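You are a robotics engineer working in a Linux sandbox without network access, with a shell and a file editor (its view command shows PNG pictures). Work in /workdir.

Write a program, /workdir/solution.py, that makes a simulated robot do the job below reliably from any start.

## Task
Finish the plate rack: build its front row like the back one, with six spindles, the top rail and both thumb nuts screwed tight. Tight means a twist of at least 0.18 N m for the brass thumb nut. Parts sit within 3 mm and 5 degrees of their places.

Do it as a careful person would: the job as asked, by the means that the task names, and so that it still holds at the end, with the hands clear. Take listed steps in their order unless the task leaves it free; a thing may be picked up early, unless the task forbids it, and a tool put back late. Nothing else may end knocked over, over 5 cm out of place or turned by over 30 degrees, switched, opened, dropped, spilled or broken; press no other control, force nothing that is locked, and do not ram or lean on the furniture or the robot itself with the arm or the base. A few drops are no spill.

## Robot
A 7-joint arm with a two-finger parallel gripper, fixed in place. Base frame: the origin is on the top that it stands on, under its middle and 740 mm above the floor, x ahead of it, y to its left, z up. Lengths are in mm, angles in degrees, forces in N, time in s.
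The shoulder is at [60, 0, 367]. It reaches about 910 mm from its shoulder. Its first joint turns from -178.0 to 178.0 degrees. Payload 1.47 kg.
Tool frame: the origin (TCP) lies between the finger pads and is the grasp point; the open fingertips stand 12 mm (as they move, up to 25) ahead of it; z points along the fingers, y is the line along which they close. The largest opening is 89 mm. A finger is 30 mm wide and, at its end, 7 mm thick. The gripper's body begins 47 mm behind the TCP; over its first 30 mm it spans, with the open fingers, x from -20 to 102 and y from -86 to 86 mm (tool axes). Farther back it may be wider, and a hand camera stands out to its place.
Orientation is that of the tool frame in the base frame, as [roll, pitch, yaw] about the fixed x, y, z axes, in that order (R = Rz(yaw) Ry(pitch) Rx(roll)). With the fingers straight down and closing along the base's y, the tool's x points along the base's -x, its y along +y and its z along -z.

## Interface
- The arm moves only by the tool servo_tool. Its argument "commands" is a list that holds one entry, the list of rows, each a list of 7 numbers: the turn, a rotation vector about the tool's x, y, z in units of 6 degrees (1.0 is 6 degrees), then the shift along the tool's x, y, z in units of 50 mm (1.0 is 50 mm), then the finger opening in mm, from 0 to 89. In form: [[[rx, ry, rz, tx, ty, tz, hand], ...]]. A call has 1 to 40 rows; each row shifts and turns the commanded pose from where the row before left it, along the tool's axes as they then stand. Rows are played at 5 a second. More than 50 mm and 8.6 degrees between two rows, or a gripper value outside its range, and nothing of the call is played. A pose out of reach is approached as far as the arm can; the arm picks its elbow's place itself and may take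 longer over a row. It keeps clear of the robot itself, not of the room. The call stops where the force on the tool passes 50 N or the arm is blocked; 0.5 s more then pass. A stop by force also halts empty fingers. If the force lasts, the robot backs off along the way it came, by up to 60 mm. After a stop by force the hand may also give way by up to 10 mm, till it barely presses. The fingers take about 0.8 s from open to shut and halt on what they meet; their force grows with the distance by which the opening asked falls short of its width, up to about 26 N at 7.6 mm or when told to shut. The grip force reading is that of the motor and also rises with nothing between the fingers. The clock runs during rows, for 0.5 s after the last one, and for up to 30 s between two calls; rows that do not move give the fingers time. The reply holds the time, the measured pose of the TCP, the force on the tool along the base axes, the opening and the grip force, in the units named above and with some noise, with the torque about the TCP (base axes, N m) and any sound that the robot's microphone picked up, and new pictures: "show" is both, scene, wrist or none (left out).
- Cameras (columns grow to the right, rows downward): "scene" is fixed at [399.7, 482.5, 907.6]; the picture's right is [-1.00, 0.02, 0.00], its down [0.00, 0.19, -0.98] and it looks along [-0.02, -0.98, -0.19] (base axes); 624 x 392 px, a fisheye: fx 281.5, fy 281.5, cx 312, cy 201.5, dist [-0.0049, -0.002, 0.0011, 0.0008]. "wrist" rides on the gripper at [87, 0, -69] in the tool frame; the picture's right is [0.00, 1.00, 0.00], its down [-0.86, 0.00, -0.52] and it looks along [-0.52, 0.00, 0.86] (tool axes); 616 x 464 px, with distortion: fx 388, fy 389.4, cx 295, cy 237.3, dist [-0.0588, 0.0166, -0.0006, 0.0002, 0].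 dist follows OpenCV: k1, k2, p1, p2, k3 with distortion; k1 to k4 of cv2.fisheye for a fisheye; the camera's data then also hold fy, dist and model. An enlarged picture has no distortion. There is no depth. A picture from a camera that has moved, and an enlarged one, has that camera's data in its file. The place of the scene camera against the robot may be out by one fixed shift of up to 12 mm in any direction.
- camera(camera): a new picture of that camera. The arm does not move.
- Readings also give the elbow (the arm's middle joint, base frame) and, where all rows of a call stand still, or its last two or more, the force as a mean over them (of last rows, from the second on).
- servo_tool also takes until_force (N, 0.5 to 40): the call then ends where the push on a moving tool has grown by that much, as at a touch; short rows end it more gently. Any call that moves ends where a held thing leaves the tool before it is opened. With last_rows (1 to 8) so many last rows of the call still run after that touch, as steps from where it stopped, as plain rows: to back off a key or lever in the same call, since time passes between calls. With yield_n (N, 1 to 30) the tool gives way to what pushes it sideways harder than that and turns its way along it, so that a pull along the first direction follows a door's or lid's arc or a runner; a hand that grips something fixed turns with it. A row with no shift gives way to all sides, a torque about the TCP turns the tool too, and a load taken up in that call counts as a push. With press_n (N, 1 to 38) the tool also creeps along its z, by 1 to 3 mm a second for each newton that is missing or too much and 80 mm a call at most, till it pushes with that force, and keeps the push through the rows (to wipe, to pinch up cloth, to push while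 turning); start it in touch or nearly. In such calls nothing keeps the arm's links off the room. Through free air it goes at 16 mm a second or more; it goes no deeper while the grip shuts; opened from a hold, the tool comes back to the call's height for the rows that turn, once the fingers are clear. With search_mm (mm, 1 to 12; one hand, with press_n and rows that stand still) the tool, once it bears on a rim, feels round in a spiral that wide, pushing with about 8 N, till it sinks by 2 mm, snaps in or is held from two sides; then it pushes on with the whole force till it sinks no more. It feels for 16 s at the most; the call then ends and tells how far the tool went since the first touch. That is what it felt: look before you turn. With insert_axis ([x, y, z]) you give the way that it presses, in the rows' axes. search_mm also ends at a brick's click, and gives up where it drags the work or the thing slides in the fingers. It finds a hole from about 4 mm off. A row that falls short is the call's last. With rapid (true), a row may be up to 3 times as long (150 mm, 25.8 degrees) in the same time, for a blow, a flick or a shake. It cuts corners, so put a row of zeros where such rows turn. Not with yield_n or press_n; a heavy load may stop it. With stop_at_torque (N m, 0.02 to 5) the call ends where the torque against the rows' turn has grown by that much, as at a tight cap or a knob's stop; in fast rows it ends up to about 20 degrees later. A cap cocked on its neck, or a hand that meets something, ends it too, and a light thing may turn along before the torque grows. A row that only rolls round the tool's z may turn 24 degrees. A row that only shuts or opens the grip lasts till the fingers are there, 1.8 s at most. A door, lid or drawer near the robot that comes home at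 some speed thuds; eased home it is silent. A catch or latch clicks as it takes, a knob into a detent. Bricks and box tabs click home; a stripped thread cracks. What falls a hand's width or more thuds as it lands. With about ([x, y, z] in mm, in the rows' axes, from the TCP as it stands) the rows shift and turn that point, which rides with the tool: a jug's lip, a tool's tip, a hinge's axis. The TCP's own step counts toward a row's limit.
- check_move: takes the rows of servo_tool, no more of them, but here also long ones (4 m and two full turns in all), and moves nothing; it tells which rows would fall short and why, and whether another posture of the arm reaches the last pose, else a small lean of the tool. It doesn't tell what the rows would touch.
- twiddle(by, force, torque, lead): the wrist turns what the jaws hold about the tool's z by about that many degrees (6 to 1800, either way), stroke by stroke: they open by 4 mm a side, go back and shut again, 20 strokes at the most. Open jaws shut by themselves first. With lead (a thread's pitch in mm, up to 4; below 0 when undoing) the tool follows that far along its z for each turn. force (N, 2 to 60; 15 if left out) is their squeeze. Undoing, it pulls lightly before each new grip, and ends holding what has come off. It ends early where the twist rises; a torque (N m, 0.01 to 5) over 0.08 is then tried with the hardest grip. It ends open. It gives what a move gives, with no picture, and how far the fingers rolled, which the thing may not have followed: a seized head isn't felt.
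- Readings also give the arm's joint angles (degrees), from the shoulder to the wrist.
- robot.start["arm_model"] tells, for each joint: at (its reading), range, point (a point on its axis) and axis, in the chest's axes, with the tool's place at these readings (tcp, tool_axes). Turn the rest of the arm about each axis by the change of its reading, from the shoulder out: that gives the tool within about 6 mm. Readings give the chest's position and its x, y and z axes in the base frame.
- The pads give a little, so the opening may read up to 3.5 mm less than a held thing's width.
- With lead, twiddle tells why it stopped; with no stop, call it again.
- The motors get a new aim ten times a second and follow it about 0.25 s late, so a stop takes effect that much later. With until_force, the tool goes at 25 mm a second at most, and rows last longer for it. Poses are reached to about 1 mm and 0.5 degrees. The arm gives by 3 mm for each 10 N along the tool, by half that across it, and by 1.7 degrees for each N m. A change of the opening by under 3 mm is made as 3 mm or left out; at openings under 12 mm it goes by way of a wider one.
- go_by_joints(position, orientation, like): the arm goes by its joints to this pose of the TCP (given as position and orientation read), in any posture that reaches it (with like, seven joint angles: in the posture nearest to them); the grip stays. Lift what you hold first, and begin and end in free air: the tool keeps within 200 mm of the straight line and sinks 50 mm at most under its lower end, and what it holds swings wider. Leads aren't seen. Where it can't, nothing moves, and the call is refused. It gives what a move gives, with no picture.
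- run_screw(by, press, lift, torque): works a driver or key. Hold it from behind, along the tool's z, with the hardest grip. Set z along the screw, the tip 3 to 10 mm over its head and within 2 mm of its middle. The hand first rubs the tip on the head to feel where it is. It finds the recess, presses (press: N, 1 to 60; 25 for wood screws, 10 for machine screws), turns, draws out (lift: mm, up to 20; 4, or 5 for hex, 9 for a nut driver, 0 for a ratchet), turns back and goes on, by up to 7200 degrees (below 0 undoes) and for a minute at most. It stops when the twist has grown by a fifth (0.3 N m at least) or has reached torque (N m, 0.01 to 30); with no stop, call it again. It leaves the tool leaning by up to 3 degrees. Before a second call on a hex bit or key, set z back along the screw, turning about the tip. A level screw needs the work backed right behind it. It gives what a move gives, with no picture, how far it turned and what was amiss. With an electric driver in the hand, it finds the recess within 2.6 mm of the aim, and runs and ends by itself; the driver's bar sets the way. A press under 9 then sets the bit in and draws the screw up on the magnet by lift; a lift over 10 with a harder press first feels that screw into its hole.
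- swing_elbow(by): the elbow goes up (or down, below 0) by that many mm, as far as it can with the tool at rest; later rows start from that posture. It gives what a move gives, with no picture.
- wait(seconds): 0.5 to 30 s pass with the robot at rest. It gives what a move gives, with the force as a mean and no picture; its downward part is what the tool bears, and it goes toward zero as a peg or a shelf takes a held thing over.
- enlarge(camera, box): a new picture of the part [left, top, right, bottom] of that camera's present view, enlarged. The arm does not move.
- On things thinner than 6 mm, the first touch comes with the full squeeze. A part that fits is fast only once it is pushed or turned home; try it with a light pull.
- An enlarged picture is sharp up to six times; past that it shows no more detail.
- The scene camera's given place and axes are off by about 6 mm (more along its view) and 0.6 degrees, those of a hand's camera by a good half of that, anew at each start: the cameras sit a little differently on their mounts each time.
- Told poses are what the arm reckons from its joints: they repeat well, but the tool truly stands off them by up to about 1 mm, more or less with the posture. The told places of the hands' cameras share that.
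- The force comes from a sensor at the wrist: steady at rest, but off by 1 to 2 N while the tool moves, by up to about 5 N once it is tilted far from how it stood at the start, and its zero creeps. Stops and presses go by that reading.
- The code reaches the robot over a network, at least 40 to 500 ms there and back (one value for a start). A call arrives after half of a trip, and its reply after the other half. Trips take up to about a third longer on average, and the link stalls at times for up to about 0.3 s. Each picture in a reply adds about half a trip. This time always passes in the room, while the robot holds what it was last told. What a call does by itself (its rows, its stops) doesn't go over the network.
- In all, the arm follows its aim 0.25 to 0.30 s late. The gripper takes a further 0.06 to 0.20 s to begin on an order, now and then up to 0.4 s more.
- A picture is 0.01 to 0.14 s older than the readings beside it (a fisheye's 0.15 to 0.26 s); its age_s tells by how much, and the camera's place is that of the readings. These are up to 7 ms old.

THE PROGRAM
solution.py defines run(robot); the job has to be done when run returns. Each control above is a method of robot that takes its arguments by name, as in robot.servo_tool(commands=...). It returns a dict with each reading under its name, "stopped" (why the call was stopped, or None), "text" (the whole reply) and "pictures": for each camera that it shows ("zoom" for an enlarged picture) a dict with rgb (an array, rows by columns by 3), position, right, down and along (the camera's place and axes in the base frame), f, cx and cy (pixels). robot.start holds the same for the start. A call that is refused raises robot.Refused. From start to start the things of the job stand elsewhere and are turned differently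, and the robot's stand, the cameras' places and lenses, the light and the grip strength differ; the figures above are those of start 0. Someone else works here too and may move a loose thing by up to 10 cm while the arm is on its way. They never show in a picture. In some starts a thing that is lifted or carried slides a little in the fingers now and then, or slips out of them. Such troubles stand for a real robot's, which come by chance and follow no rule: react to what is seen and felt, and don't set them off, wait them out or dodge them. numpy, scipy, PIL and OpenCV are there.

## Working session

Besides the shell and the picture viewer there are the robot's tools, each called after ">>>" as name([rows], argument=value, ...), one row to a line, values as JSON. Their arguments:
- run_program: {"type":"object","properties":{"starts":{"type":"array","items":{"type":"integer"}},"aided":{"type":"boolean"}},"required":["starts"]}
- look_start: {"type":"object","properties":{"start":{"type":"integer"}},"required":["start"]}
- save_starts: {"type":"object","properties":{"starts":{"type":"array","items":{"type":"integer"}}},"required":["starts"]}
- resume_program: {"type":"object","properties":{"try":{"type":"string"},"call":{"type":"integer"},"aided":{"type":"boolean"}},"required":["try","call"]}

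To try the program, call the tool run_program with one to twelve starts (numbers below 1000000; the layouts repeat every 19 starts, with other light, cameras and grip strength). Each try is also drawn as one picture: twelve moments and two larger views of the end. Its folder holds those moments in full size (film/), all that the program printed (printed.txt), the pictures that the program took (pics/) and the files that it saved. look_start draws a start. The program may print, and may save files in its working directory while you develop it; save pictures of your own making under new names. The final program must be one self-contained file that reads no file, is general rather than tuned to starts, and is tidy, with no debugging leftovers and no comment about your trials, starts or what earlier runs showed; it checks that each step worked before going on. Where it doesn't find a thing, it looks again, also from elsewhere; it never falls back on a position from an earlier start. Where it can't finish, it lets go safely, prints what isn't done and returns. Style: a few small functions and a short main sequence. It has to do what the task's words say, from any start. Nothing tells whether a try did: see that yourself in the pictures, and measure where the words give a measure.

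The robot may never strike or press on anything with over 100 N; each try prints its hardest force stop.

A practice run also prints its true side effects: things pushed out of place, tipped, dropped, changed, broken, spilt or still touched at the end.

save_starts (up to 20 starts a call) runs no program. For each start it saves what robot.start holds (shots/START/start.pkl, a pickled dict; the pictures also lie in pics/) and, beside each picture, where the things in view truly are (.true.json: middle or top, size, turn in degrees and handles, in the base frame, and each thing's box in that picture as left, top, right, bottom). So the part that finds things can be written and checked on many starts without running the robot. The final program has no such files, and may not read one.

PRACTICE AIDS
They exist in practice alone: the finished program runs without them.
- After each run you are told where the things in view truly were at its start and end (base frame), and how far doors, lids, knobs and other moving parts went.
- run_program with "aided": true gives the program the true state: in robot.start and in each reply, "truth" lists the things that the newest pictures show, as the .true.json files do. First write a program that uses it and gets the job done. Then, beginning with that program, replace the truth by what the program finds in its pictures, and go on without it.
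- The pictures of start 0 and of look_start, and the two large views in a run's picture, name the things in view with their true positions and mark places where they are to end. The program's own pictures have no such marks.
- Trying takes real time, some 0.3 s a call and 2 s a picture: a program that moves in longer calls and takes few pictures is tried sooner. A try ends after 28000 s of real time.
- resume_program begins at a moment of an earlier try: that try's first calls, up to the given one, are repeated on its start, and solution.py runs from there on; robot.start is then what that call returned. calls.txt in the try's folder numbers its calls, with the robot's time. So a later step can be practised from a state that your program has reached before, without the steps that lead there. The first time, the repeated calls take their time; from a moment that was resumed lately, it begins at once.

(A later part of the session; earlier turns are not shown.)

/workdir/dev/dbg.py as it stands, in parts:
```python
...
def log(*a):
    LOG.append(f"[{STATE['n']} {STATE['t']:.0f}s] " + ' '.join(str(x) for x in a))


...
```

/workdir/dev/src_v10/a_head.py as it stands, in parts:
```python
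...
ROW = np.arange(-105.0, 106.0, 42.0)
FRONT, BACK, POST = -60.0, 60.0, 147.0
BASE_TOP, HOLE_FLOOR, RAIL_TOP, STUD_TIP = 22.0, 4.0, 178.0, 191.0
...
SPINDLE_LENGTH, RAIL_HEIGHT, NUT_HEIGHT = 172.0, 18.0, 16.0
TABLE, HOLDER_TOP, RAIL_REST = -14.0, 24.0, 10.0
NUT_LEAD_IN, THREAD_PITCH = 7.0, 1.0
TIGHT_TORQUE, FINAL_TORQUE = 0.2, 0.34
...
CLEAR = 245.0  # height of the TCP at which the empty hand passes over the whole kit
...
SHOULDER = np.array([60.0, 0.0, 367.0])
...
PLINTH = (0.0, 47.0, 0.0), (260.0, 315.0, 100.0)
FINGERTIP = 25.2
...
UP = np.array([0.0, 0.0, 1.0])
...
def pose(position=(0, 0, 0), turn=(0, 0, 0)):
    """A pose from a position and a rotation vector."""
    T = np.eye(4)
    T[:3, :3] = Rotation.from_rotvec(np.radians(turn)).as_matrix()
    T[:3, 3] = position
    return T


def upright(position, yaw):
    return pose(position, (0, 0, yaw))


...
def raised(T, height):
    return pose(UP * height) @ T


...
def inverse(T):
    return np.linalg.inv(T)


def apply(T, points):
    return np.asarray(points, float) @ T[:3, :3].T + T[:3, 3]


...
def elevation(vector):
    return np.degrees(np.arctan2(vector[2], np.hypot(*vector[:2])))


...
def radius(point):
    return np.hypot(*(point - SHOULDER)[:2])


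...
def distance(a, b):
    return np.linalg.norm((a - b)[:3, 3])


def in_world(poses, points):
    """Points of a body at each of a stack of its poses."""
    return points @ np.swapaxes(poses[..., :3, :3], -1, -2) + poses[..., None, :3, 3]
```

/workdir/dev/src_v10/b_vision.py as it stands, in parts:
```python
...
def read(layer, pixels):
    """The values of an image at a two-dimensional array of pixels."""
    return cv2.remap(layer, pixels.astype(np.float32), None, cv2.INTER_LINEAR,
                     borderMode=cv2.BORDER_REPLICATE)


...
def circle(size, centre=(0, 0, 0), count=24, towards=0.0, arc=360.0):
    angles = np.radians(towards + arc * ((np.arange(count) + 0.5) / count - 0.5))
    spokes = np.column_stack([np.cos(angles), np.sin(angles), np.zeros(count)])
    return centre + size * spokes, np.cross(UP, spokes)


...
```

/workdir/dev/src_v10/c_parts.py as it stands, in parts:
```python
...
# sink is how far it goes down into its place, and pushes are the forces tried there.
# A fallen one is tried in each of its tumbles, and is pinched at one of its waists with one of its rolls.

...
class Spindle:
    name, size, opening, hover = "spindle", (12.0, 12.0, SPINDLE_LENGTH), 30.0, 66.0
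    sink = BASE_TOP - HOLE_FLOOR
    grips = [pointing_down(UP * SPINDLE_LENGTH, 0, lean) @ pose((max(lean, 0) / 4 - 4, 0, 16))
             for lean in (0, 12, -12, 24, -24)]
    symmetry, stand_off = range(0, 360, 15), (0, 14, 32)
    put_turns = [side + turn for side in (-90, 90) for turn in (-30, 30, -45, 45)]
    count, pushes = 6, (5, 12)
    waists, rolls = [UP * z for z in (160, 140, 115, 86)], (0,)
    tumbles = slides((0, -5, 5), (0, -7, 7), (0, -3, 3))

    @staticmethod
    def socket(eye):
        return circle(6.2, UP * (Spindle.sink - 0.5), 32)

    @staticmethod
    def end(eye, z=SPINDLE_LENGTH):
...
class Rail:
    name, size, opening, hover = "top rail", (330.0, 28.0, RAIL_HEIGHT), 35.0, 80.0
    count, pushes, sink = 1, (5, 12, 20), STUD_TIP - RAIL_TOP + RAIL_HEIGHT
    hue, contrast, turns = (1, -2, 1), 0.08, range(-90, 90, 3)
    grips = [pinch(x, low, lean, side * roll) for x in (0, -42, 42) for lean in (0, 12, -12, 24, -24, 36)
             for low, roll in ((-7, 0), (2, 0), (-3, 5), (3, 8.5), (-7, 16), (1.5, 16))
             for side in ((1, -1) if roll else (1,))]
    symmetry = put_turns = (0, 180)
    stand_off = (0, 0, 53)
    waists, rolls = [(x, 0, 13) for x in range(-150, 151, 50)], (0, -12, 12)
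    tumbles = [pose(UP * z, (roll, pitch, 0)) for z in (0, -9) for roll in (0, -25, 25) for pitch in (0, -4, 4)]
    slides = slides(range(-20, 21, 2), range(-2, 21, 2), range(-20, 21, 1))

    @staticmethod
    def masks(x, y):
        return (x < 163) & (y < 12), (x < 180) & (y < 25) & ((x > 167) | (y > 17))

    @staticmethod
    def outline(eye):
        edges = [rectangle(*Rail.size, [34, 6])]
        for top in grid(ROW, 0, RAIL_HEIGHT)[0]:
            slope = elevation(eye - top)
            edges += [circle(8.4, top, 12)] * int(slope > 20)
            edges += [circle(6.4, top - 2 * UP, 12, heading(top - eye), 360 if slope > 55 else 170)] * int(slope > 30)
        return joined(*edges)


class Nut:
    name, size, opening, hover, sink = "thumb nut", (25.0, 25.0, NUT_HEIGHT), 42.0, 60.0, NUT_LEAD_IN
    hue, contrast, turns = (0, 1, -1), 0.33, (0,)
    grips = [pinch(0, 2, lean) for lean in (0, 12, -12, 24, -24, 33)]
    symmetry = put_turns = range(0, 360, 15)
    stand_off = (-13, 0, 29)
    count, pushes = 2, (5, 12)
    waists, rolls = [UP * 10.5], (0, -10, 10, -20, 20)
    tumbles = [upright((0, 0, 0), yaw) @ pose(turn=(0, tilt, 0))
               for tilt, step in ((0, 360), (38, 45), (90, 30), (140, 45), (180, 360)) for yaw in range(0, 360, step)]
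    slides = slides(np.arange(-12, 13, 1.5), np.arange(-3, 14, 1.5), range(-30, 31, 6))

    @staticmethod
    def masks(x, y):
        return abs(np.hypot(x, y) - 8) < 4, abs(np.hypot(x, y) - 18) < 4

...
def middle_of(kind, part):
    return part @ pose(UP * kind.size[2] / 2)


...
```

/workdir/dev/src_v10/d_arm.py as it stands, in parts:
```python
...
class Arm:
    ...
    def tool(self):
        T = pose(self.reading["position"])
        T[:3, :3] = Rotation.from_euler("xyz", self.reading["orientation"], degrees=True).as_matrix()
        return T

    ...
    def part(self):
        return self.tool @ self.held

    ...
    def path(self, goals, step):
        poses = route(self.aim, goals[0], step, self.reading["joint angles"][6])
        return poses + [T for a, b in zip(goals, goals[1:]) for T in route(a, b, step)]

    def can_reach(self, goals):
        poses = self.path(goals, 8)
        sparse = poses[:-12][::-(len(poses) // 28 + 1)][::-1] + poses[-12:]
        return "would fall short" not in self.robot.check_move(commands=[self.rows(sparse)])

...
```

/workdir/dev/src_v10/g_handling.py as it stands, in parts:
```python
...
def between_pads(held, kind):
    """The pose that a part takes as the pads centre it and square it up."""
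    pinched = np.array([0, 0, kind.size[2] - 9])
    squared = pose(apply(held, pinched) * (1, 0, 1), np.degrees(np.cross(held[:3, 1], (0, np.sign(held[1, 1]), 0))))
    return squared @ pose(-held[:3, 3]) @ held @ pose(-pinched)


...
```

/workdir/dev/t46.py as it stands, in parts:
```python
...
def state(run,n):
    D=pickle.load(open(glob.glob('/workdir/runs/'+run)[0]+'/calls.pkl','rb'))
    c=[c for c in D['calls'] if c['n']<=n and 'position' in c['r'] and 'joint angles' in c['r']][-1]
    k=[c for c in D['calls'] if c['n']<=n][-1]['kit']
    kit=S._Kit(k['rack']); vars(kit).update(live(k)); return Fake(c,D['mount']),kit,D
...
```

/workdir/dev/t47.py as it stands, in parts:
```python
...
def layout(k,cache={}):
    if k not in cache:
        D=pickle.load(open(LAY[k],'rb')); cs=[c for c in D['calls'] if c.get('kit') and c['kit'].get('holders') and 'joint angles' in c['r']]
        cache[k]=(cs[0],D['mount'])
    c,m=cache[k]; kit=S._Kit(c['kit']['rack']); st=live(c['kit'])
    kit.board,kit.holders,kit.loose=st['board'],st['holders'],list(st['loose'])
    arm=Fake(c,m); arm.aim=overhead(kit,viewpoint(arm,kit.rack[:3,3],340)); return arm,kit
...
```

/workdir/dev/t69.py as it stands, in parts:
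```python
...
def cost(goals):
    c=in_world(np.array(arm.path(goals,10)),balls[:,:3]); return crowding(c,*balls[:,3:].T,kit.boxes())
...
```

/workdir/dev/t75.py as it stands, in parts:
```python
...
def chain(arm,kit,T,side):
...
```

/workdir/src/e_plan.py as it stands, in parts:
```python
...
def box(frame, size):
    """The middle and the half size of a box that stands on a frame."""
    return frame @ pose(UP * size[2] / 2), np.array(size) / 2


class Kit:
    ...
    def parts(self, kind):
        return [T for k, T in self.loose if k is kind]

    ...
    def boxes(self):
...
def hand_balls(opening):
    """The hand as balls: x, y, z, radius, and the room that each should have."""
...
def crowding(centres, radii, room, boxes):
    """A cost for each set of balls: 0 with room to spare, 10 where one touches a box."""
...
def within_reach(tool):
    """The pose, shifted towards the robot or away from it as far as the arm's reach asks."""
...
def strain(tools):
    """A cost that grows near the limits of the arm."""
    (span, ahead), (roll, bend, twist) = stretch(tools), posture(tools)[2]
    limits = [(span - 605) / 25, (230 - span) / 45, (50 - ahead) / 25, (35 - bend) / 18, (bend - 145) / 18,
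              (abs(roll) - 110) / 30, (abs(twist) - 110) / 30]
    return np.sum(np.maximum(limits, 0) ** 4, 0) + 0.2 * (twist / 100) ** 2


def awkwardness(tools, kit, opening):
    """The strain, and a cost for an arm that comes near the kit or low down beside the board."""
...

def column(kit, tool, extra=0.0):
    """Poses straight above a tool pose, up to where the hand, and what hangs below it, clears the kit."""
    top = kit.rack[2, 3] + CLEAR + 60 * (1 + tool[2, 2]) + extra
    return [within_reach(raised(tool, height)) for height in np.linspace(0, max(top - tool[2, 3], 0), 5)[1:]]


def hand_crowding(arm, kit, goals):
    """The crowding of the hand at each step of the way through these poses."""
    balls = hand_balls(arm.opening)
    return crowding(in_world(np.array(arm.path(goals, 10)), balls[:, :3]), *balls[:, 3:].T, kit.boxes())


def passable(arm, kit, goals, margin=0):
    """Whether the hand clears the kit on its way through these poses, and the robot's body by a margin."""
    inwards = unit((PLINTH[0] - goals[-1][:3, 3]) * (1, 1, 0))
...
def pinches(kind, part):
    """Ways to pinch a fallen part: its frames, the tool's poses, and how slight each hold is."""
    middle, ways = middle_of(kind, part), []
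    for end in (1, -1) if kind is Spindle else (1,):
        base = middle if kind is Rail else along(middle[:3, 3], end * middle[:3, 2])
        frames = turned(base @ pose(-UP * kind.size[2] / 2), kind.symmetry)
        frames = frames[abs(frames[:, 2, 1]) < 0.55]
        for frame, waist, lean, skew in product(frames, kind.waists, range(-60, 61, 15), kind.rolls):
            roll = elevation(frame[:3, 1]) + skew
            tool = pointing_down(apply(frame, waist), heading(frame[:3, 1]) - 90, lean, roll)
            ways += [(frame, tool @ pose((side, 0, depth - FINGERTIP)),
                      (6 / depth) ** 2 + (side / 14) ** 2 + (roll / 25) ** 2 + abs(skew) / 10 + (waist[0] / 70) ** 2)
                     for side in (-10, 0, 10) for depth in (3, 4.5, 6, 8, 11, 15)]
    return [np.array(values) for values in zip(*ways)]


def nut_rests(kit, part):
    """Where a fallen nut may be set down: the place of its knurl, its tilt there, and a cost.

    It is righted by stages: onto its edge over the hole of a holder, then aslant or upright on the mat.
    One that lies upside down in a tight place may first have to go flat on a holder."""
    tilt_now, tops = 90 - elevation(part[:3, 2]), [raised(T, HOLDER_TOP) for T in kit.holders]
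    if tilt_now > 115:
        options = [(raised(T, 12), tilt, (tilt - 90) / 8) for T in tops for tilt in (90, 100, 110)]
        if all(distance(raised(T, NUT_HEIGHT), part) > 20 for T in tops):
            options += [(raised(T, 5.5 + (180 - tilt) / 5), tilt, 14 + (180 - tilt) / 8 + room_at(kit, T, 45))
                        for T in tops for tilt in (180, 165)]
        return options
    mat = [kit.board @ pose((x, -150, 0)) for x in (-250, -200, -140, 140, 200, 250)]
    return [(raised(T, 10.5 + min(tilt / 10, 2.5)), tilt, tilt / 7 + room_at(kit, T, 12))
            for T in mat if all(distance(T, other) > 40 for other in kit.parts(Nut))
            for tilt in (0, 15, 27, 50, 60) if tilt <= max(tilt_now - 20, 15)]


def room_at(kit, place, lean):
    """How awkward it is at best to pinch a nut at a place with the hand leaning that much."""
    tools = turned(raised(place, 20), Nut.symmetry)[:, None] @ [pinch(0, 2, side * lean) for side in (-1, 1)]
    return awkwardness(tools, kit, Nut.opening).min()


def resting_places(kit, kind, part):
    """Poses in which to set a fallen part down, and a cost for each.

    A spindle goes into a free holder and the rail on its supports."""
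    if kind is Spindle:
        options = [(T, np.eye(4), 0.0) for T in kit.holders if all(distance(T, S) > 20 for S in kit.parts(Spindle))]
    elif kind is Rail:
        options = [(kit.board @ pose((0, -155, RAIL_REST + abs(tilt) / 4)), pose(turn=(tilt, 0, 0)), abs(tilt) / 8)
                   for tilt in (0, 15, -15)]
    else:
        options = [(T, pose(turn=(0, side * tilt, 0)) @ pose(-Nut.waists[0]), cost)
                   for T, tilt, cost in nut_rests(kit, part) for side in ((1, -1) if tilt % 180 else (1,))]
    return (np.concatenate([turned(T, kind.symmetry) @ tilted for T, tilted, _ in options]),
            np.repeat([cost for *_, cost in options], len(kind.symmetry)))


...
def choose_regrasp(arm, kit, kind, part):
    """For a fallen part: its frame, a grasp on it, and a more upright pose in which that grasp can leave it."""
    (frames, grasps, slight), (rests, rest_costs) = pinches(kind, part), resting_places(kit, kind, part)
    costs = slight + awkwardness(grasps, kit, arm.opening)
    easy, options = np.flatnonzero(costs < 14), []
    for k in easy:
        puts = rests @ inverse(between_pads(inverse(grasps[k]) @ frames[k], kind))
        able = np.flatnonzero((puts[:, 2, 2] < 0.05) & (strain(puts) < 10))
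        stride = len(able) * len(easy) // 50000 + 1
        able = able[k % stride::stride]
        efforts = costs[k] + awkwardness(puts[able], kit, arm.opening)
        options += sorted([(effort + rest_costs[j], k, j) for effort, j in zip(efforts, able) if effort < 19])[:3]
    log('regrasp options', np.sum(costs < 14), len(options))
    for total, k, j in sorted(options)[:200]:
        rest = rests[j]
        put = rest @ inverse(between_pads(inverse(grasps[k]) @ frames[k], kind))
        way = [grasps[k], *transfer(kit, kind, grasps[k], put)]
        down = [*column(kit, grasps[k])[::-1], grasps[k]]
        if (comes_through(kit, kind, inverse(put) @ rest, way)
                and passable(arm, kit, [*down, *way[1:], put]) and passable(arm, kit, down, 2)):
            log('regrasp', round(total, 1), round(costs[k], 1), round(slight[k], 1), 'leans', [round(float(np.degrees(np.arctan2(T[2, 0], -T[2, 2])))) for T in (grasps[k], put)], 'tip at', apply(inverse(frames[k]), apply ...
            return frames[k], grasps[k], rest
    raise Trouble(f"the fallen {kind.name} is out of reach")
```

```bash
cd /workdir && cat dev/t77.py; cat dev/t75.py | head -70; for s in 213 217 223; do echo == $s; grep -E "TROUBLE|regrasp" runs/057_start$s/log.txt | cut -c1-230 | tail -7; done
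```

```text
import sys; sys.path.insert(0,'/workdir/dev'); from t75 import *
for i in map(int,sys.argv[1].split(',')):
    rng=np.random.default_rng(i); k=sorted(LAY)[i%len(LAY)]
    arm,kit,T,side,info=case(rng,k); arm.opening=36
    frames, grasps, slight = pinches(Nut, T); aw=awkwardness(grasps,kit,36); costs=slight+aw
    print(i,k,info,radius(T[:3,3]).round())
    balls=hand_balls(36)
    for k in np.argsort(costs)[:2]:
        g=grasps[k]; cen=apply(g,balls[:,:3]); per=np.array([[crowding(cen[[b]],balls[b,3],balls[b,4],[bx]) for bx in kit.boxes()] for b in range(len(balls))])
        b,x=np.unravel_index(per.argmax(),per.shape); bx=kit.boxes()[x]
        print('  ',costs[k].round(1),'slight',slight[k].round(1),'strain',strain(g).round(1),'crowd',per.max().round(1),balls[b,:4],apply(inverse(kit.rack),bx[0][:3,3]).round(),(2*bx[1]).round(),'lean',round(90+elevation(g[:3,2])),'tip',apply(inverse(frames[k]),apply(g,UP*FINGERTIP)).round())
"""chains of regrasps for fallen nuts, by planning alone"""
import sys; sys.path.insert(0,'/workdir/dev'); from t47 import *
def case(rng,k):
    arm,kit=layout(k); side=rng.choice([-1,1])
    kit.loose=[(Nut,T) for T in kit.parts(Nut) if apply(inverse(kit.rack),T[:3,3])[0]>0 and side<0]
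    kit.fitted+=[(Spindle,pose((x,FRONT,HOLE_FLOOR))) for x in ROW]+[(Rail,pose((0,FRONT,160)))]
    while True:
        c=np.array([side*rng.normal(215,55),rng.normal(-120,55),8.]); 
        c[2]+=22*(abs(c[0])<165 and c[1]>-80)-14*(abs(c[0])>300 or c[1]<-195)
        tilt=rng.choice([0,180],p=[.4,.6]); T=kit.rack@pose(c,(tilt,0,0))@pose(-UP*8)
        if crowding(apply(T,circle(12.5,UP*8)[0]),0,.1,kit.boxes()+[box(pose(PLINTH[0]),PLINTH[1])])==0: return arm,kit,T,side,(c.round().tolist(),int(tilt))
def chain(arm,kit,T,side):
    steps=[]
    for _ in range(7):
        arm.opening=42
        if elevation(T[:3,2])>84 and choose_grasp(arm,kit,Nut,T,kit.rack@pose((side*POST,FRONT,184))) is not None: return True,steps
        arm.opening=33
        try: _,_,rest=choose_regrasp(arm,kit,Nut,T)
        except Trouble: return False,steps+[S.LOG[-1][7:]]
        steps.append(S.LOG[-1][15:30]+str(apply(inverse(kit.rack),rest[:3,3]).round())+f'{90-elevation(rest[:3,2]):.0f}')
        e=elevation(rest[:3,2]); m=middle_of(Nut,rest)[:3,3]
        t=90-e; t=0 if t<35 else 48 if t<70 else 90 if t<115 else 180; w=apply(rest,UP*10.5); w[2]=kit.rack[2,3]+{0:10.5,48:12.8,90:35.5,180:29.5}[t]; T=upright(w,heading(rest[:3,2]))@pose(turn=(0,t,0))@pose(-UP*10.5)
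    return False,steps
if __name__=='__main__':
    ok=0; N=[int(x) for x in sys.argv[1].split(',')] if len(sys.argv)==2 else range(int(sys.argv[1]),int(sys.argv[2])); t=time.time()
    for i in N:
        rng=np.random.default_rng(i); k=sorted(LAY)[i%len(LAY)]
        arm,kit,T,side,info=case(rng,k); good,steps=chain(arm,kit,T,side); ok+=good
        if not good or len(steps)>2 or len(sys.argv)==2: print(i,good,'layout',k,info,'r',radius(T[:3,3]).round(),steps,flush=True)
    print(ok,'of',len(N),round((time.time()-t)/len(N),1),'s each')
== 213
[506 758s] TROUBLE the fallen thumb nut is out of reach [115. -61. 246.] [('rail', [1.0, -60.0, 168.0], 0, 0), ('nut', [-146.0, -61.0, 185.0], -2, 0), ('nut', [184.0, -45.0, 12.0], 90, 90)]
[549 815s] regrasp options 3 0
[549 815s] TROUBLE the fallen thumb nut is out of reach [117. -61. 245.] [('rail', [1.0, -60.0, 168.0], 0, 0), ('nut', [-146.0, -61.0, 185.0], -2, 0), ('nut', [184.0, -46.0, 12.0], 90, 90)]
[587 865s] regrasp options 3 0
[587 865s] TROUBLE the fallen thumb nut is out of reach [115. -63. 245.] [('rail', [1.0, -59.0, 168.0], 0, 0), ('nut', [-146.0, -61.0, 185.0], -2, 0), ('nut', [184.0, -45.0, 12.0], 90, 90)]
[626 916s] regrasp options 3 9
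[626 916s] TROUBLE the fallen thumb nut is out of reach [114. -62. 248.] [('rail', [1.0, -60.0, 168.0], 0, 0), ('nut', [-146.0, -61.0, 185.0], -2, 0), ('nut', [184.0, -45.0, 12.0], 90, 90)]
== 217
[488 797s] TROUBLE the fallen thumb nut is out of reach [275. -78. 246.] [('rail', [0.0, -61.0, 170.0], 0, 0), ('nut', [-147.0, -60.0, 187.0], 34, 0), ('nut', [212.0, -53.0, 14.0], 97, 90)]
[525 853s] regrasp options 0 0
[525 853s] TROUBLE the fallen thumb nut is out of reach [274. -79. 246.] [('rail', [0.0, -61.0, 170.0], 0, 0), ('nut', [-147.0, -60.0, 187.0], 34, 0), ('nut', [212.0, -53.0, 14.0], 97, 90)]
[556 895s] regrasp options 11 0
[556 895s] TROUBLE the fallen thumb nut is out of reach [274. -79. 246.] [('rail', [0.0, -61.0, 170.0], 0, 0), ('nut', [-147.0, -60.0, 187.0], 34, 0), ('nut', [213.0, -53.0, 14.0], 97, 90)]
[587 938s] regrasp options 11 0
[587 938s] TROUBLE the fallen thumb nut is out of reach [274. -78. 246.] [('rail', [0.0, -61.0, 170.0], 0, 0), ('nut', [-147.0, -60.0, 187.0], 34, 0), ('nut', [212.0, -53.0, 14.0], 97, 90)]
== 223
[509 1016s] TROUBLE the fallen thumb nut is out of reach [239. -28. 245.] [('rail', [-1.0, -59.0, 169.0], 0, 0), ('nut', [-147.0, -60.0, 186.0], 87, 0), ('nut', [188.0, -71.0, 8.0], 136, 180)]
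[548 1089s] regrasp options 0 0
[548 1089s] TROUBLE the fallen thumb nut is out of reach [239. -29. 245.] [('rail', [-1.0, -60.0, 169.0], 0, 0), ('nut', [-147.0, -60.0, 186.0], 87, 0), ('nut', [188.0, -71.0, 8.0], 136, 180)]
[587 1162s] regrasp options 0 0
[587 1162s] TROUBLE the fallen thumb nut is out of reach [238. -29. 245.] [('rail', [-1.0, -60.0, 169.0], 0, 0), ('nut', [-147.0, -60.0, 186.0], 87, 0), ('nut', [188.0, -71.0, 8.0], 136, 180)]
[625 1235s] regrasp options 0 0
[625 1235s] TROUBLE the fallen thumb nut is out of reach [238. -30. 245.] [('rail', [-1.0, -59.0, 169.0], 0, 0), ('nut', [-147.0, -60.0, 186.0], 87, 0), ('nut', [188.0, -71.0, 8.0], 136, 180)]
```

```bash
cd /workdir && cat dev/t46.py dev/t47.py | head -120; cat dev/exp_drop.py; cat dev/build.sh; cat dev/resume.py
```

```text
"""offline planning on a recorded state"""
import sys,pickle,glob,time,numpy as np
sys.path.insert(0,'/workdir'); import solution as S; from solution import *
def live(v):
    if isinstance(v,str) and v[:1]=='@': return getattr(S,v[1:])
    if isinstance(v,(list,tuple)): return type(v)(live(x) for x in v)
    if isinstance(v,dict): return {live(a):live(b) for a,b in v.items()}
    return v
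class Fake(S._Arm):
    def __init__(s,c,mount):
        s.reading=c['r']; s.aim=s.tool; s.mount=mount; s.opening=89; s.correction=np.eye(4); s.load=None
    def grip(s,o): s.opening=o
    def can_reach(s,goals):
        P=np.array(s.path(goals,45)); sp,ah=stretch(P); r,b,t=posture(P)[2]
        return sp.max()<640 and sp.min()>140 and b.min()>5 and b.max()<175
def state(run,n):
    D=pickle.load(open(glob.glob('/workdir/runs/'+run)[0]+'/calls.pkl','rb'))
    c=[c for c in D['calls'] if c['n']<=n and 'position' in c['r'] and 'joint angles' in c['r']][-1]
    k=[c for c in D['calls'] if c['n']<=n][-1]['kit']
    kit=S._Kit(k['rack']); vars(kit).update(live(k)); return Fake(c,D['mount']),kit,D
if __name__=='__main__':
    arm,kit,D=state('031_start103',335)
    print([ (k.name,apply(inverse(kit.rack),T[:3,3]).round()) for k,T in kit.fallen])
    part=kit.suspect; arm.opening=23
    fr,g,sl=pinches(Spindle,part); c=sl+awkwardness(g,kit,23)
    for k in np.argsort(c)[:12]:
        balls=hand_balls(23); way=[*column(kit,g[k])[::-1],g[k]]
        cen=in_world(np.array(arm.path(way,10)),balls[:,:3])
        print(round(c[k],1),'strain',strain(g[k]).round(1),'tip',apply(inverse(kit.rack),apply(g[k],UP*25)).round(),'z',g[k][:3,2].round(2),stretch(g[k]),np.round(posture(g[k])[2]),'path',crowding(cen,*balls[:,3:].T,kit.boxes()).max().round(1))
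    print([x['r'].get('text','')[:200] for x in D['calls'] if 333<=x['n']<=336])
"""coverage of the regrasp planner on plausible landing poses"""
import sys; sys.path.insert(0,'/workdir/dev'); from t46 import *
LAY={}
for d in sorted(glob.glob('/workdir/runs/0[23]*/calls.pkl')):
    st=int(d.split('start')[1].split('/')[0])
    if int(d.split('/')[-2][:3])>=22 and st%19 not in LAY: LAY[st%19]=d
def layout(k,cache={}):
    if k not in cache:
        D=pickle.load(open(LAY[k],'rb')); cs=[c for c in D['calls'] if c.get('kit') and c['kit'].get('holders') and 'joint angles' in c['r']]
        cache[k]=(cs[0],D['mount'])
    c,m=cache[k]; kit=S._Kit(c['kit']['rack']); st=live(c['kit'])
    kit.board,kit.holders,kit.loose=st['board'],st['holders'],list(st['loose'])
    arm=Fake(c,m); arm.aim=overhead(kit,viewpoint(arm,kit.rack[:3,3],340)); return arm,kit
def free(kit,kind,T,r):
    pts=apply(T,np.linspace((0,0,r),(0,0,kind.size[2]-r),20)); return crowding(pts,r-.6,.1,kit.boxes())==0
def spindle_case(rng,k):
    arm,kit=layout(k); n=rng.integers(0,6); order=(2,1,0,3,4,5)
    for i in range(n+1):
        x=ROW[order[i]]; ps=kit.parts(Spindle)
        if ps: kit.forget(min(ps,key=lambda T:distance(T,kit.rack@pose((np.sign(x)*500,-10,0)))))
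        if i<n: kit.fitted.append((Spindle,pose((x,FRONT,HOLE_FLOOR))))
    side=np.sign(ROW[order[n]])
    while True:
        u=rng.uniform()
        if u<.6: c,a=(side*rng.uniform(-60,150),rng.uniform(-45,45),28),rng.normal(0,15)
        elif u<.8: c,a=(side*rng.uniform(178,215),rng.uniform(-90,70),6),rng.normal(90,15)
        else: c,a=(side*rng.uniform(0,160),rng.uniform(-80,60),28),rng.uniform(0,180)
        T=kit.rack@upright(c,a)@pose(turn=(0,90,0))@pose(-UP*86)
        if free(kit,Spindle,T,6): return arm,kit,T,(n,np.round(c).tolist(),round(a))
def nut_case(rng,k):
    arm,kit=layout(k); side=rng.choice([-1,1])
    kit.loose=[(Nut,T) for T in kit.parts(Nut) if apply(inverse(kit.rack),T[:3,3])[0]>0 and side<0]
    kit.fitted+=[(Spindle,pose((x,FRONT,HOLE_FLOOR))) for x in ROW]+[(Rail,pose((0,FRONT,160)))]
    while True:
        c=np.array([side*rng.uniform(120,290),rng.uniform(-190,-20),8.]); c[2]+=22*(abs(c[0])<165 and c[1]>-80)
        tilt=rng.choice([0,180],p=[.65,.35]); T=kit.rack@pose(c,(tilt,0,0))@pose(-UP*8)
        if crowding(apply(T,circle(12.5,UP*8)[0]),0,.1,kit.boxes())==0: return arm,kit,T,(c.round().tolist(),int(tilt))
if __name__=='__main__':
    kind={'s':Spindle,'n':Nut}[sys.argv[1]]; ok=0; N=range(int(sys.argv[2]),int(sys.argv[3])); t=time.time()
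    for i in N:
        rng=np.random.default_rng(i); k=sorted(LAY)[i%len(LAY)]
        arm,kit,T,info=(spindle_case if kind is Spindle else nut_case)(rng,k)
        if kind is Nut and info[1]==0:
            arm.opening=42
            try: choose_grasp(arm,kit,Nut,T,kit.rack@pose((np.sign(info[0][0])*POST,FRONT,184))); ok+=1; continue
            except Trouble: pass
        arm.opening=kind.size[1]+11
        try: choose_regrasp(arm,kit,kind,T); ok+=1
        except Trouble: print(i,'layout',k,info,'r',radius(T[:3,3]).round(),S.LOG[-1],flush=True)
    print(ok,'of',len(N),len(LAY),'layouts',round((time.time()-t)/len(N),1),'s each')


class Arm(Arm):
    """practice only: lets parts fall at random moments of their carry"""
    def __init__(s, robot):
        super().__init__(robot)
        s.rng = np.random.default_rng(int(abs(robot.start['pictures']['wrist']['f'] * 1e4)) + SEED)
        s.takes, s.countdown, s.was = {}, None, None
        s.plan = {Spindle: set(s.rng.choice(6, N_SPINDLE, replace=False)), Rail: {0} if s.rng.uniform() < P_RAIL else set(), Nut: set(s.rng.choice(3, N_NUT, replace=False))}

    def play(s, poses, **options):
        import sys
        f, who = sys._getframe(1), []
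        while f: who.append(f.f_code.co_name); f = f.f_back
        if s.load and s.was is not s.origin and 'set_right' not in who:
            s.was = s.origin
            n = s.takes[s.load] = s.takes.get(s.load, -1) + 1
            s.countdown = s.rng.uniform(LOW, {Spindle: 330, Rail: 260, Nut: 330}[s.load]) if n in s.plan[s.load] else None
        if s.load and s.countdown is not None and not options and 'set_down' not in who:
            gone = np.cumsum([distance(a, b) for a, b in zip([s.aim, *poses], poses)])
            k = int(np.searchsorted(gone, s.countdown))
            s.countdown -= gone[-1]
            if k < len(poses):
                s.countdown = None
                if k: super().play(poses[:k])
                kind = s.load
                s.opening = kind.size[1] + 4
                rest = poses[k:k + 3] + [poses[min(k + 2, len(poses) - 1)]] * 3
                super().play(rest)
                log('DROP', kind.name, apply(inverse(STATE['kit'].rack), s.tool[:3, 3]).round())
                s.opening = 0
                return super().play([s.aim] * 2 + poses[k + 3:])
        return super().play(poses, **options)


SEED, N_SPINDLE, P_RAIL, N_NUT, LOW = 0, 0, 0, 2, 130
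#!/bin/sh
cd /workdir; cat src/*.py "$@" dev/dbg.py > solution.py; python -m py_compile solution.py && wc -l solution.py
"""usage: resume.py run call 'statements' -> builds a solution.py that goes on from that call"""
import sys,pickle,base64,subprocess,glob
run=glob.glob('/workdir/runs/'+sys.argv[1])[0]; D=pickle.load(open(run+'/calls.pkl','rb')); n=int(sys.argv[2])
c=[c for c in D['calls'] if c['n']==n][0]
blob=base64.b64encode(pickle.dumps((c.get('kit') or D['kit'],D['correction'],D['mount']))).decode()
body=''.join('    '+l+'\n' for l in sys.argv[3].split('\n'))
open('/workdir/dev/_resume.py','w').write(f'\n\ndef run(robot):\n    arm, kit = restore(robot, "{blob}")\n{body}')
subprocess.run(['/workdir/dev/build.sh',*sys.argv[4:],'dev/_resume.py']); print(run,c['who'],c['name'])
```

```bash
cd /workdir && dev/build.sh && cat > dev/t79.py <<'E'
import sys; sys.path.insert(0,'/workdir/dev'); from t46 import *
for run,n in (('057_start213',626),('057_start217',587),('057_start223',625)):
    arm,kit,D=state(run,n); T=kit.suspect; kit.fallen=[]; arm.opening=33
    R=inverse(kit.rack)
    print(run,'nut',apply(R,middle_of(Nut,T)[:3,3]).round(),'axis',(R@T)[:3,2].round(2),'r',radius(T[:3,3]).round(),'robot at',apply(R,SHOULDER).round(),'holders',[apply(R,h[:3,3]).round()[:2].tolist() for h in kit.holders[3:]])
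    frames, grasps, slight = pinches(Nut, T); aw=awkwardness(grasps,kit,33); costs=slight+aw
    balls=hand_balls(33)
    for k in np.argsort(costs)[:5]:
        g=grasps[k]; cen=apply(g,balls[:,:3]); per=np.array([[crowding(cen[[b]],balls[b,3],balls[b,4],[bx]) for bx in kit.boxes()] for b in range(len(balls))])
        b,x=np.unravel_index(per.argmax(),per.shape); bx=kit.boxes()[x]
        print('  ',costs[k].round(1),'slight',slight[k].round(1),'strain',strain(g).round(1),'crowd',per.max().round(1),balls[b,:4],apply(R,bx[0][:3,3]).round(),(2*bx[1]).round(),'z',(R@g)[:3,2].round(2),'y',(R@g)[:3,1].round(2),'tip',apply(inverse(frames[k]),apply(g,UP*FINGERTIP)).round())
E
OMP_NUM_THREADS=1 python dev/t79.py
```

```text
1797 solution.py
057_start213 nut [177. -46.  12.] axis [1. 0. 0.] r 665.0 robot at [-173.  524.  232.] holders [[240.0, 66.0], [240.0, -4.0], [240.0, -74.0]]
   8.6 slight 5.6 strain 0.4 crowd 2.7 [ -42.    0. -120.   18.] [  1. -60. 169.] [330.  28.  18.] z [-0.3 -0.1 -1. ] y [ 0.  -1.   0.1] tip [ 5.  1. 19.]
   9.6 slight 6.6 strain 0.3 crowd 2.7 [ -42.    0. -120.   18.] [  1. -60. 169.] [330.  28.  18.] z [-0.3 -0.1 -1. ] y [ 0.  -1.   0.1] tip [ 5. -2. 19.]
   14.0 slight 2.3 strain 4.7 crowd 6.9 [ -42.    0. -120.   18.] [  1. -60. 169.] [330.  28.  18.] z [-0.3 -0.  -1. ] y [ 0. -1.  0.] tip [ 7.  0. 19.]
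   16.2 slight 4.5 strain 4.9 crowd 6.8 [ -42.    0. -120.   18.] [  1. -60. 169.] [330.  28.  18.] z [-0.3 -0.  -1. ] y [ 0. -1.  0.] tip [ 6. -0. 19.]
   18.1 slight 1.5 strain 4.6 crowd 12.0 [ 12.5 -20.   21.7   3.5] [ -0. -35.  -7.] [600. 320.  14.] z [-0.3 -0.  -1. ] y [ 0. -1.  0.] tip [ 8.  0. 19.]
057_start217 nut [213. -53.  17.] axis [ 1.   0.1 -0.2] r 258.0 robot at [ 107. -293.  354.] holders [[240.0, 65.0], [240.0, -5.0], [240.0, -75.0]]
   10.4 slight 8.4 strain 0.1 crowd 1.8 [12.5 20.  21.7  3.5] [240. -75.  12.] [36. 36. 24.] z [-0.1 -0.6 -0.8] y [ 0.1 -0.8  0.6] tip [ 2. -0.  0.]
   10.5 slight 8.4 strain 0.3 crowd 1.8 [-12.5 -20.   21.7   3.5] [240. -75.  12.] [36. 36. 24.] z [-0.1 -0.6 -0.8] y [-0.1  0.8 -0.6] tip [-2.  0.  0.]
   11.7 slight 8.0 strain 0.1 crowd 3.6 [ 12.5 -20.   21.7   3.5] [  0. -35.  -7.] [600. 320.  14.] z [-0.1 -0.7 -0.8] y [ 0.2 -0.8  0.6] tip [ 3. -0.  0.]
   11.8 slight 8.0 strain 0.2 crowd 3.6 [-12.5  20.   21.7   3.5] [  0. -35.  -7.] [600. 320.  14.] z [-0.1 -0.7 -0.8] y [-0.2  0.8 -0.6] tip [-3.  0.  0.]
   12.3 slight 3.1 strain 4.2 crowd 5.0 [ 9.5 23.   2.   6.5] [240. -75.  12.] [36. 36. 24.] z [-0.   0.3 -0.9] y [ 0.  -0.9 -0.3] tip [ 8. -1.  2.]
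057_start223 nut [188. -72.   8.] axis [-0. -0. -1.] r 330.0 robot at [ 404. -322.  353.] holders [[240.0, -74.0], [240.0, -4.0], [240.0, 66.0]]
   26.6 slight 4.0 strain 2.9 crowd 19.7 [ 12.5 -20.   21.7   3.5] [  0. -35.  -7.] [600. 320.  14.] z [-0.3 -0.  -1. ] y [ 0. -1.  0.] tip [ 1. -0. 13.]
   28.5 slight 4.0 strain 4.8 crowd 19.7 [ 12.5 -20.   21.7   3.5] [  0. -35.  -7.] [600. 320.  14.] z [-0.2  0.1 -1. ] y [-0.2 -1.   0. ] tip [ 1.  0. 13.]
   34.7 slight 5.7 strain 3.8 crowd 25.3 [-12.5 -20.   21.7   3.5] [  0. -35.  -7.] [600. 320.  14.] z [-0.   0.2 -1. ] y [-0.   1.   0.2] tip [10. -1. 13.]
   35.8 slight 5.7 strain 4.8 crowd 25.3 [-12.5 -20.   21.7   3.5] [  0. -35.  -7.] [600. 320.  14.] z [-0.1  0.2 -1. ] y [-0.3  0.9  0.2] tip [10. -1. 13.]
   36.9 slight 5.7 strain 5.9 crowd 25.3 [-12.5  20.   21.7   3.5] [  0. -35.  -7.] [600. 320.  14.] z [-0.1  0.2 -1. ] y [ 0.3 -0.9 -0.2] tip [-10.   1.  13.]
```

```bash
cd /workdir && cat > dev/t80.py <<'E'
import sys; sys.path.insert(0,'/workdir/dev'); from t46 import *
def why(g,kit,R,o=33):
    balls=hand_balls(o)
    cen=apply(g,balls[:,:3]); per=np.array([[crowding(cen[[b]],balls[b,3],balls[b,4],[bx]) for bx in kit.boxes()] for b in range(len(balls))])
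    b,x=np.unravel_index(per.argmax(),per.shape); bx=kit.boxes()[x]
    return ' '.join(map(str,('strain',strain(g).round(1),'crowd',per.max().round(1),balls[b,:4],apply(R,bx[0][:3,3]).round(),(2*bx[1]).round(),'z',(R@g)[:3,2].round(2))))
for run,n in (('057_start213',587),('057_start213',626),('057_start217',587),('057_start217',525)):
    arm,kit,D=state(run,n); T=kit.suspect; kit.fallen=[]; arm.opening=33
    R=inverse(kit.rack)
    print(run,'nut',apply(R,middle_of(Nut,T)[:3,3]).round(),'axis',(R@T)[:3,2].round(2))
    frames, grasps, slight = pinches(Nut, T); aw=awkwardness(grasps,kit,33); costs=slight+aw
    rests,rc=resting_places(kit,Nut,T)
    for k in np.argsort(costs)[:2]:
        print('  ',costs[k].round(1),why(grasps[k],kit,R))
        puts = rests @ inverse(between_pads(inverse(grasps[k]) @ frames[k], Nut))
        able = np.flatnonzero((puts[:, 2, 2] < 0.05) & (strain(puts) < 10))
        e=awkwardness(puts[able],kit,33)
        for j in np.argsort(e)[:2]:
            print('       put',e[j].round(1),round(90-elevation(rests[able[j]][:3,2])),apply(R,rests[able[j]][:3,3]).round(),why(puts[able[j]],kit,R))
        down=[*column(kit, grasps[k])[::-1], grasps[k]]
        print('       down',hand_crowding(arm,kit,down).max().round(1),arm.can_reach(down))
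E
OMP_NUM_THREADS=1 python dev/t80.py; grep -E "fallen thumb nut [0-9]" runs/057_start213/log.txt runs/057_start217/log.txt | cut -c1-200
```

```text
057_start213 nut [182. -47.  12.] axis [-1. -0. -0.]
   8.7 strain 0.4 crowd 2.8 [ -42.    0. -120.   18.] [  1. -60. 169.] [330.  28.  18.] z [-0.3 -0.1 -1. ]
       put 220.4 50 [-145. -144.    6.] strain 0.0 crowd 220.4 [ 12.5 -20.   21.7   3.5] [  0. -35.  -7.] [600. 320.  14.] z [ 0.6 -0.6 -0.6]
       put 220.4 50 [-204. -143.    6.] strain 0.0 crowd 220.4 [ 12.5 -20.   21.7   3.5] [  0. -35.  -7.] [600. 320.  14.] z [ 0.4 -0.7 -0.6]
       down 220.4 False
   9.7 strain 0.3 crowd 2.8 [ -42.    0. -120.   18.] [  1. -60. 169.] [330.  28.  18.] z [-0.3 -0.1 -1. ]
       put 220.4 50 [-145. -144.    6.] strain 0.0 crowd 220.4 [ 12.5 -20.   21.7   3.5] [  0. -35.  -7.] [600. 320.  14.] z [ 0.6 -0.6 -0.6]
       put 220.5 50 [-204. -143.    6.] strain 0.0 crowd 220.4 [ 12.5 -20.   21.7   3.5] [  0. -35.  -7.] [600. 320.  14.] z [ 0.4 -0.7 -0.6]
       down 220.4 False
057_start213 nut [177. -46.  12.] axis [1. 0. 0.]
   8.6 strain 0.4 crowd 2.7 [ -42.    0. -120.   18.] [  1. -60. 169.] [330.  28.  18.] z [-0.3 -0.1 -1. ]
       put 0.0 60 [-247. -142.    8.] strain 0.0 crowd 0.0 [-12.5 -20.   21.7   3.5] [ 0.  0. 11.] [340. 170.  22.] z [-0.1 -0.2 -1. ]
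       put 0.0 60 [-250. -141.    8.] strain 0.0 crowd 0.0 [-12.5 -20.   21.7   3.5] [ 0.  0. 11.] [340. 170.  22.] z [ 0.  -0.2 -1. ]
       down 188.5 False
   9.6 strain 0.3 crowd 2.7 [ -42.    0. -120.   18.] [  1. -60. 169.] [330.  28.  18.] z [-0.3 -0.1 -1. ]
       put 0.0 60 [-247. -142.    8.] strain 0.0 crowd 0.0 [-12.5 -20.   21.7   3.5] [ 0.  0. 11.] [340. 170.  22.] z [-0.1 -0.2 -1. ]
       put 0.0 60 [-250. -141.    8.] strain 0.0 crowd 0.0 [-12.5 -20.   21.7   3.5] [ 0.  0. 11.] [340. 170.  22.] z [-0.  -0.2 -1. ]
       down 220.4 False
057_start217 nut [213. -53.  17.] axis [ 1.   0.1 -0.2]
   10.4 strain 0.1 crowd 1.8 [12.5 20.  21.7  3.5] [240. -75.  12.] [36. 36. 24.] z [-0.1 -0.6 -0.8]
       put 13.7 60 [-250. -159.    8.] strain 3.0 crowd 10.3 [-12.5 -20.   21.7   3.5] [  0. -35.  -7.] [600. 320.  14.] z [ 0.   0.4 -0.9]
       put 13.8 60 [-248. -158.    8.] strain 3.2 crowd 10.3 [-12.5 -20.   21.7   3.5] [  0. -35.  -7.] [600. 320.  14.] z [-0.1  0.4 -0.9]
       down 1.8 True
   10.5 strain 0.3 crowd 1.8 [-12.5 -20.   21.7   3.5] [240. -75.  12.] [36. 36. 24.] z [-0.1 -0.6 -0.8]
       put 10.3 60 [-149. -147.    8.] strain 0.0 crowd 10.3 [12.5 20.  21.7  3.5] [  0. -35.  -7.] [600. 320.  14.] z [ 0.4 -0.1 -0.9]
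       put 10.3 60 [-206. -143.    8.] strain 0.0 crowd 10.3 [12.5 20.  21.7  3.5] [  0. -35.  -7.] [600. 320.  14.] z [ 0.3 -0.3 -0.9]
       down 1.8 True
057_start217 nut [212. -52.  14.] axis [ 1.   0.1 -0. ]
   21.0 strain 0.1 crowd 17.5 [ 12.5 -20.   21.7   3.5] [  0. -35.  -7.] [600. 320.  14.] z [-0.2 -0.4 -0.9]
       put 4.2 60 [-245. -142.    8.] strain 1.4 crowd 2.8 [-12.5 -20.   21.7   3.5] [  0. -35.  -7.] [600. 320.  14.] z [-0.1 -0.2 -1. ]
       put 4.2 60 [-252. -159.    8.] strain 1.4 crowd 2.8 [-12.5 -20.   21.7   3.5] [  0. -35.  -7.] [600. 320.  14.] z [ 0.1  0.3 -1. ]
       down 17.5 True
   21.3 strain 0.3 crowd 17.5 [-12.5  20.   21.7   3.5] [  0. -35.  -7.] [600. 320.  14.] z [-0.2 -0.4 -0.9]
       put 2.8 60 [-208. -145.    8.] strain 0.0 crowd 2.8 [12.5 20.  21.7  3.5] [  0. -35.  -7.] [600. 320.  14.] z [ 0.2 -0.1 -1. ]
       put 2.8 60 [-206. -143.    8.] strain 0.0 crowd 2.8 [12.5 20.  21.7  3.5] [  0. -35.  -7.] [600. 320.  14.] z [ 0.2 -0.2 -1. ]
       down 17.5 True
runs/057_start213/log.txt:[458 685s] fallen thumb nut 0.68 0.67 tilt 3.4 true-seen [-0.   1.8 -1.9] tilt 0
runs/057_start213/log.txt:[505 753s] fallen thumb nut 0.58 0.31 tilt 89.7 true-seen [-0.5  6.8 -0.1] tilt 90
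runs/057_start213/log.txt:[548 809s] fallen thumb nut 0.7 0.37 tilt 90.3 true-seen [-0.6  2.   0.1] tilt 90
runs/057_start213/log.txt:[586 859s] fallen thumb nut 0.67 0.35 tilt 90.6 true-seen [-1.3  2.   0.2] tilt 90
runs/057_start213/log.txt:[625 911s] fallen thumb nut 0.51 0.32 tilt 89.5 true-seen [-0.9  7.1  0.4] tilt 90
runs/057_start217/log.txt:[456 749s] fallen thumb nut 0.49 0.25 tilt 95.3 true-seen [-0.9 -0.3 -0.8] tilt 90
runs/057_start217/log.txt:[487 794s] fallen thumb nut 0.43 0.28 tilt 102.4 true-seen [-0.  -0.2 -3.1] tilt 90
runs/057_start217/log.txt:[524 846s] fallen thumb nut 0.6 0.26 tilt 91.1 true-seen [-1.1  0.  -0.5] tilt 90
runs/057_start217/log.txt:[555 891s] fallen thumb nut 0.49 0.27 tilt 100.8 true-seen [-0.2 -0.  -3.5] tilt 90
runs/057_start217/log.txt:[586 934s] fallen thumb nut 0.48 0.28 tilt 100.7 true-seen [-0.2  0.1 -3.7] tilt 90
```

```bash
cd /workdir && cp -r src dev/src_v11 && python - <<'E'
import re
def sub(f,a,b):
    s=open(f).read(); assert s.count(a)==1,(f,a,s.count(a)); open(f,'w').write(s.replace(a,b))
c='src/c_parts.py'; e='src/e_plan.py'
sub(c,"# A fallen one is tried in each of its tumbles, and is pinched at one of its waists with one of its rolls.",
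      "# A fallen one is tried in each of its tumbles, and is pinched with one of its rolls at one of its waists,\n# which each have a cost.")
sub(c,"waists, rolls = [UP * z for z in (160, 140, 115, 86)], (0,)","waists, rolls = [(UP * z, 0) for z in (160, 140, 115, 86)], (0,)")
sub(c,"waists, rolls = [(x, 0, 13) for x in range(-150, 151, 50)], (0, -12, 12)","waists, rolls = [((x, 0, 13), (x / 70) ** 2) for x in range(-150, 151, 50)], (0, -12, 12)")
sub(c,"waists, rolls = [UP * 10.5], (0, -10, 10, -20, 20)","waists, rolls = [(UP * KNURL, 0), (UP * (KNURL - 3), 3)], (0, -10, 10, -20, 20)")
sub('src/a_head.py',"NUT_LEAD_IN, THREAD_PITCH = 7.0, 1.0","NUT_LEAD_IN, KNURL, THREAD_PITCH = 7.0, 10.5, 1.0")
sub(e,"for frame, waist, lean, skew in product(frames","for frame, (waist, cost), lean, skew in product(frames")
sub(e,"abs(skew) / 10 + (waist[0] / 70) ** 2)","abs(skew) / 10 + cost)")
sub(e,"pose(-Nut.waists[0])","pose(-UP * KNURL)")
s=open(e).read()
a=s.index('def nut_rests'); b=s.index('def room_at')
s=s[:a]+'''def nut_rests(kit, part):
    """Where a fallen nut may be set down: the place of its knurl, its tilt there, and a cost.

    It is righted by stages: onto its edge over the hole of a holder, then aslant or upright on the mat.
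    One that lies in a tight place may first have to go onto a holder much as it lies."""
    tilt_now, tops = 90 - elevation(part[:3, 2]), [raised(T, HOLDER_TOP) for T in kit.holders]
    on_edge = [(raised(T, 12), tilt, (tilt - 90) / 8) for T in tops for tilt in (90, 100, 110)]
    if tilt_now > 115:
        stages = on_edge
        detours = [(raised(T, NUT_HEIGHT - KNURL + (180 - tilt) / 5), tilt, (180 - tilt) / 8 + room_at(kit, T, 45))
                   for T in tops for tilt in (180, 165)]
    else:
        mat = [kit.board @ pose((x, -150, 0)) for x in (-250, -200, -140, 140, 200, 250)]
        stages = [(raised(T, KNURL + min(tilt / 10, 2.5)), tilt, tilt / 7 + room_at(kit, T, 12))
                  for T in mat if all(distance(T, other) > 40 for other in kit.parts(Nut))
                  for tilt in (0, 15, 27, 50, 60) if tilt <= max(tilt_now - 20, 15)]
        detours = on_edge
    if any(distance(raised(T, NUT_HEIGHT), part) < 20 for T in tops):
        return stages
    return stages + [(T, tilt, cost + 14) for T, tilt, cost in detours]


'''+s[b:]
a=s.index('def column'); b=s.index('def hand_crowding')
s=s[:a]+'''def column(kit, tool, extra=0.0):
    """Poses above a tool pose, up to where the hand, and what hangs below it, clears the kit.

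    They lead straight up or, if the hand would catch on that way, back along it."""
    top, balls = kit.rack[2, 3] + CLEAR + 60 * (1 + tool[2, 2]) + extra, hand_balls(33)
    for slant in (tool[:3, 2] * (1, 1, 0) / min(tool[2, 2], -0.7) * share for share in (0, 1)):
        way = [within_reach(pose(UP * height + slant * max(height - 25, 0)) @ tool)
               for height in np.linspace(0, max(top - tool[2, 3], 0), 9)[1:]]
        if crowding(in_world(np.array(way), balls[:, :3]), *balls[:, 3:].T, kit.boxes()).max() < 9:
            break
    return way[1::2]


'''+s[b:]
s=s.replace("for total, k, j in sorted(options)[:200]:","for _, k, j in sorted(options)[:200]:").replace("log('regrasp', round(total, 1),","log('regrasp', round(_, 1),")
open(e,'w').write(s)
E
dev/build.sh && cat > dev/t81.py <<'E'
"""chains of regrasps for nuts in the alley, by planning alone"""
import sys; sys.path.insert(0,'/workdir/dev'); from t75 import *
def case2(rng,k):
    arm,kit=layout(k); side=rng.choice([-1,1])
    kit.loose=[(Nut,T) for T in kit.parts(Nut) if apply(inverse(kit.rack),T[:3,3])[0]>0 and side<0]
    kit.fitted+=[(Spindle,pose((x,FRONT,HOLE_FLOOR))) for x in ROW]+[(Rail,pose((0,FRONT,160)))]
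    tilt=rng.choice([0,180,90],p=[.25,.4,.35])
    while True:
        c=np.array([side*rng.uniform(175,218),rng.uniform(-95,0),12.5 if tilt==90 else 8.])
        yaw=rng.choice([0,180])+rng.normal(0,15)
        T=kit.rack@upright(c,yaw)@pose(turn=(0,tilt,0))@pose(-UP*8)
        pts=np.vstack([circle(12.3,UP*15.5)[0],circle(12.3,UP*5.5)[0],circle(7.3,UP*.3)[0]])
        if crowding(apply(T,pts),0,.1,kit.boxes()+[box(pose(PLINTH[0]),PLINTH[1])])==0: return arm,kit,T,side,(c.round().tolist(),int(tilt),round(yaw))
if __name__=='__main__':
    ok=0; N=[int(x) for x in sys.argv[1].split(',')] if len(sys.argv)==2 else range(int(sys.argv[1]),int(sys.argv[2])); t=time.time()
    for i in N:
        rng=np.random.default_rng(i); k=sorted(LAY)[i%len(LAY)]
        arm,kit,T,side,info=case2(rng,k); good,steps=chain(arm,kit,T,side); ok+=good
        if not good or len(steps)>3 or len(sys.argv)==2: print(i,good,'layout',k,info,'r',radius(T[:3,3]).round(),steps,flush=True)
    print(ok,'of',len(N),round((time.time()-t)/len(N),1),'s each')
E
cat > dev/t82.py <<'E'
import sys; sys.path.insert(0,'/workdir/dev'); from t75 import *
for run,n in (('057_start213',587),('057_start213',626),('057_start217',587),('057_start217',525),('057_start223',625)):
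    arm,kit,D=state(run,n); T=kit.suspect; kit.fallen=[]; t=time.time()
    print(run,n,chain(arm,kit,T,1),round(time.time()-t),flush=True)
E
OMP_NUM_THREADS=1 python dev/t82.py
```

```text
1809 solution.py
057_start213 587 (False, ['regrasp options 5 15']) 7
057_start213 626 (False, ['regrasp options 3 9']) 5
057_start217 587 (True, ['19.2 9.3 6.5 le[-254. -142.    8.]60', '4.0 3.1 2.7 lea[-200. -150.   -0.]0']) 40
057_start217 525 (True, ['18.5 9.9 9.5 le[-208. -145.    8.]60', '4.9 1.1 1.1 lea[-251. -152.    2.]15']) 28
057_start223 625 (False, ['regrasp options 0 0']) 9
```

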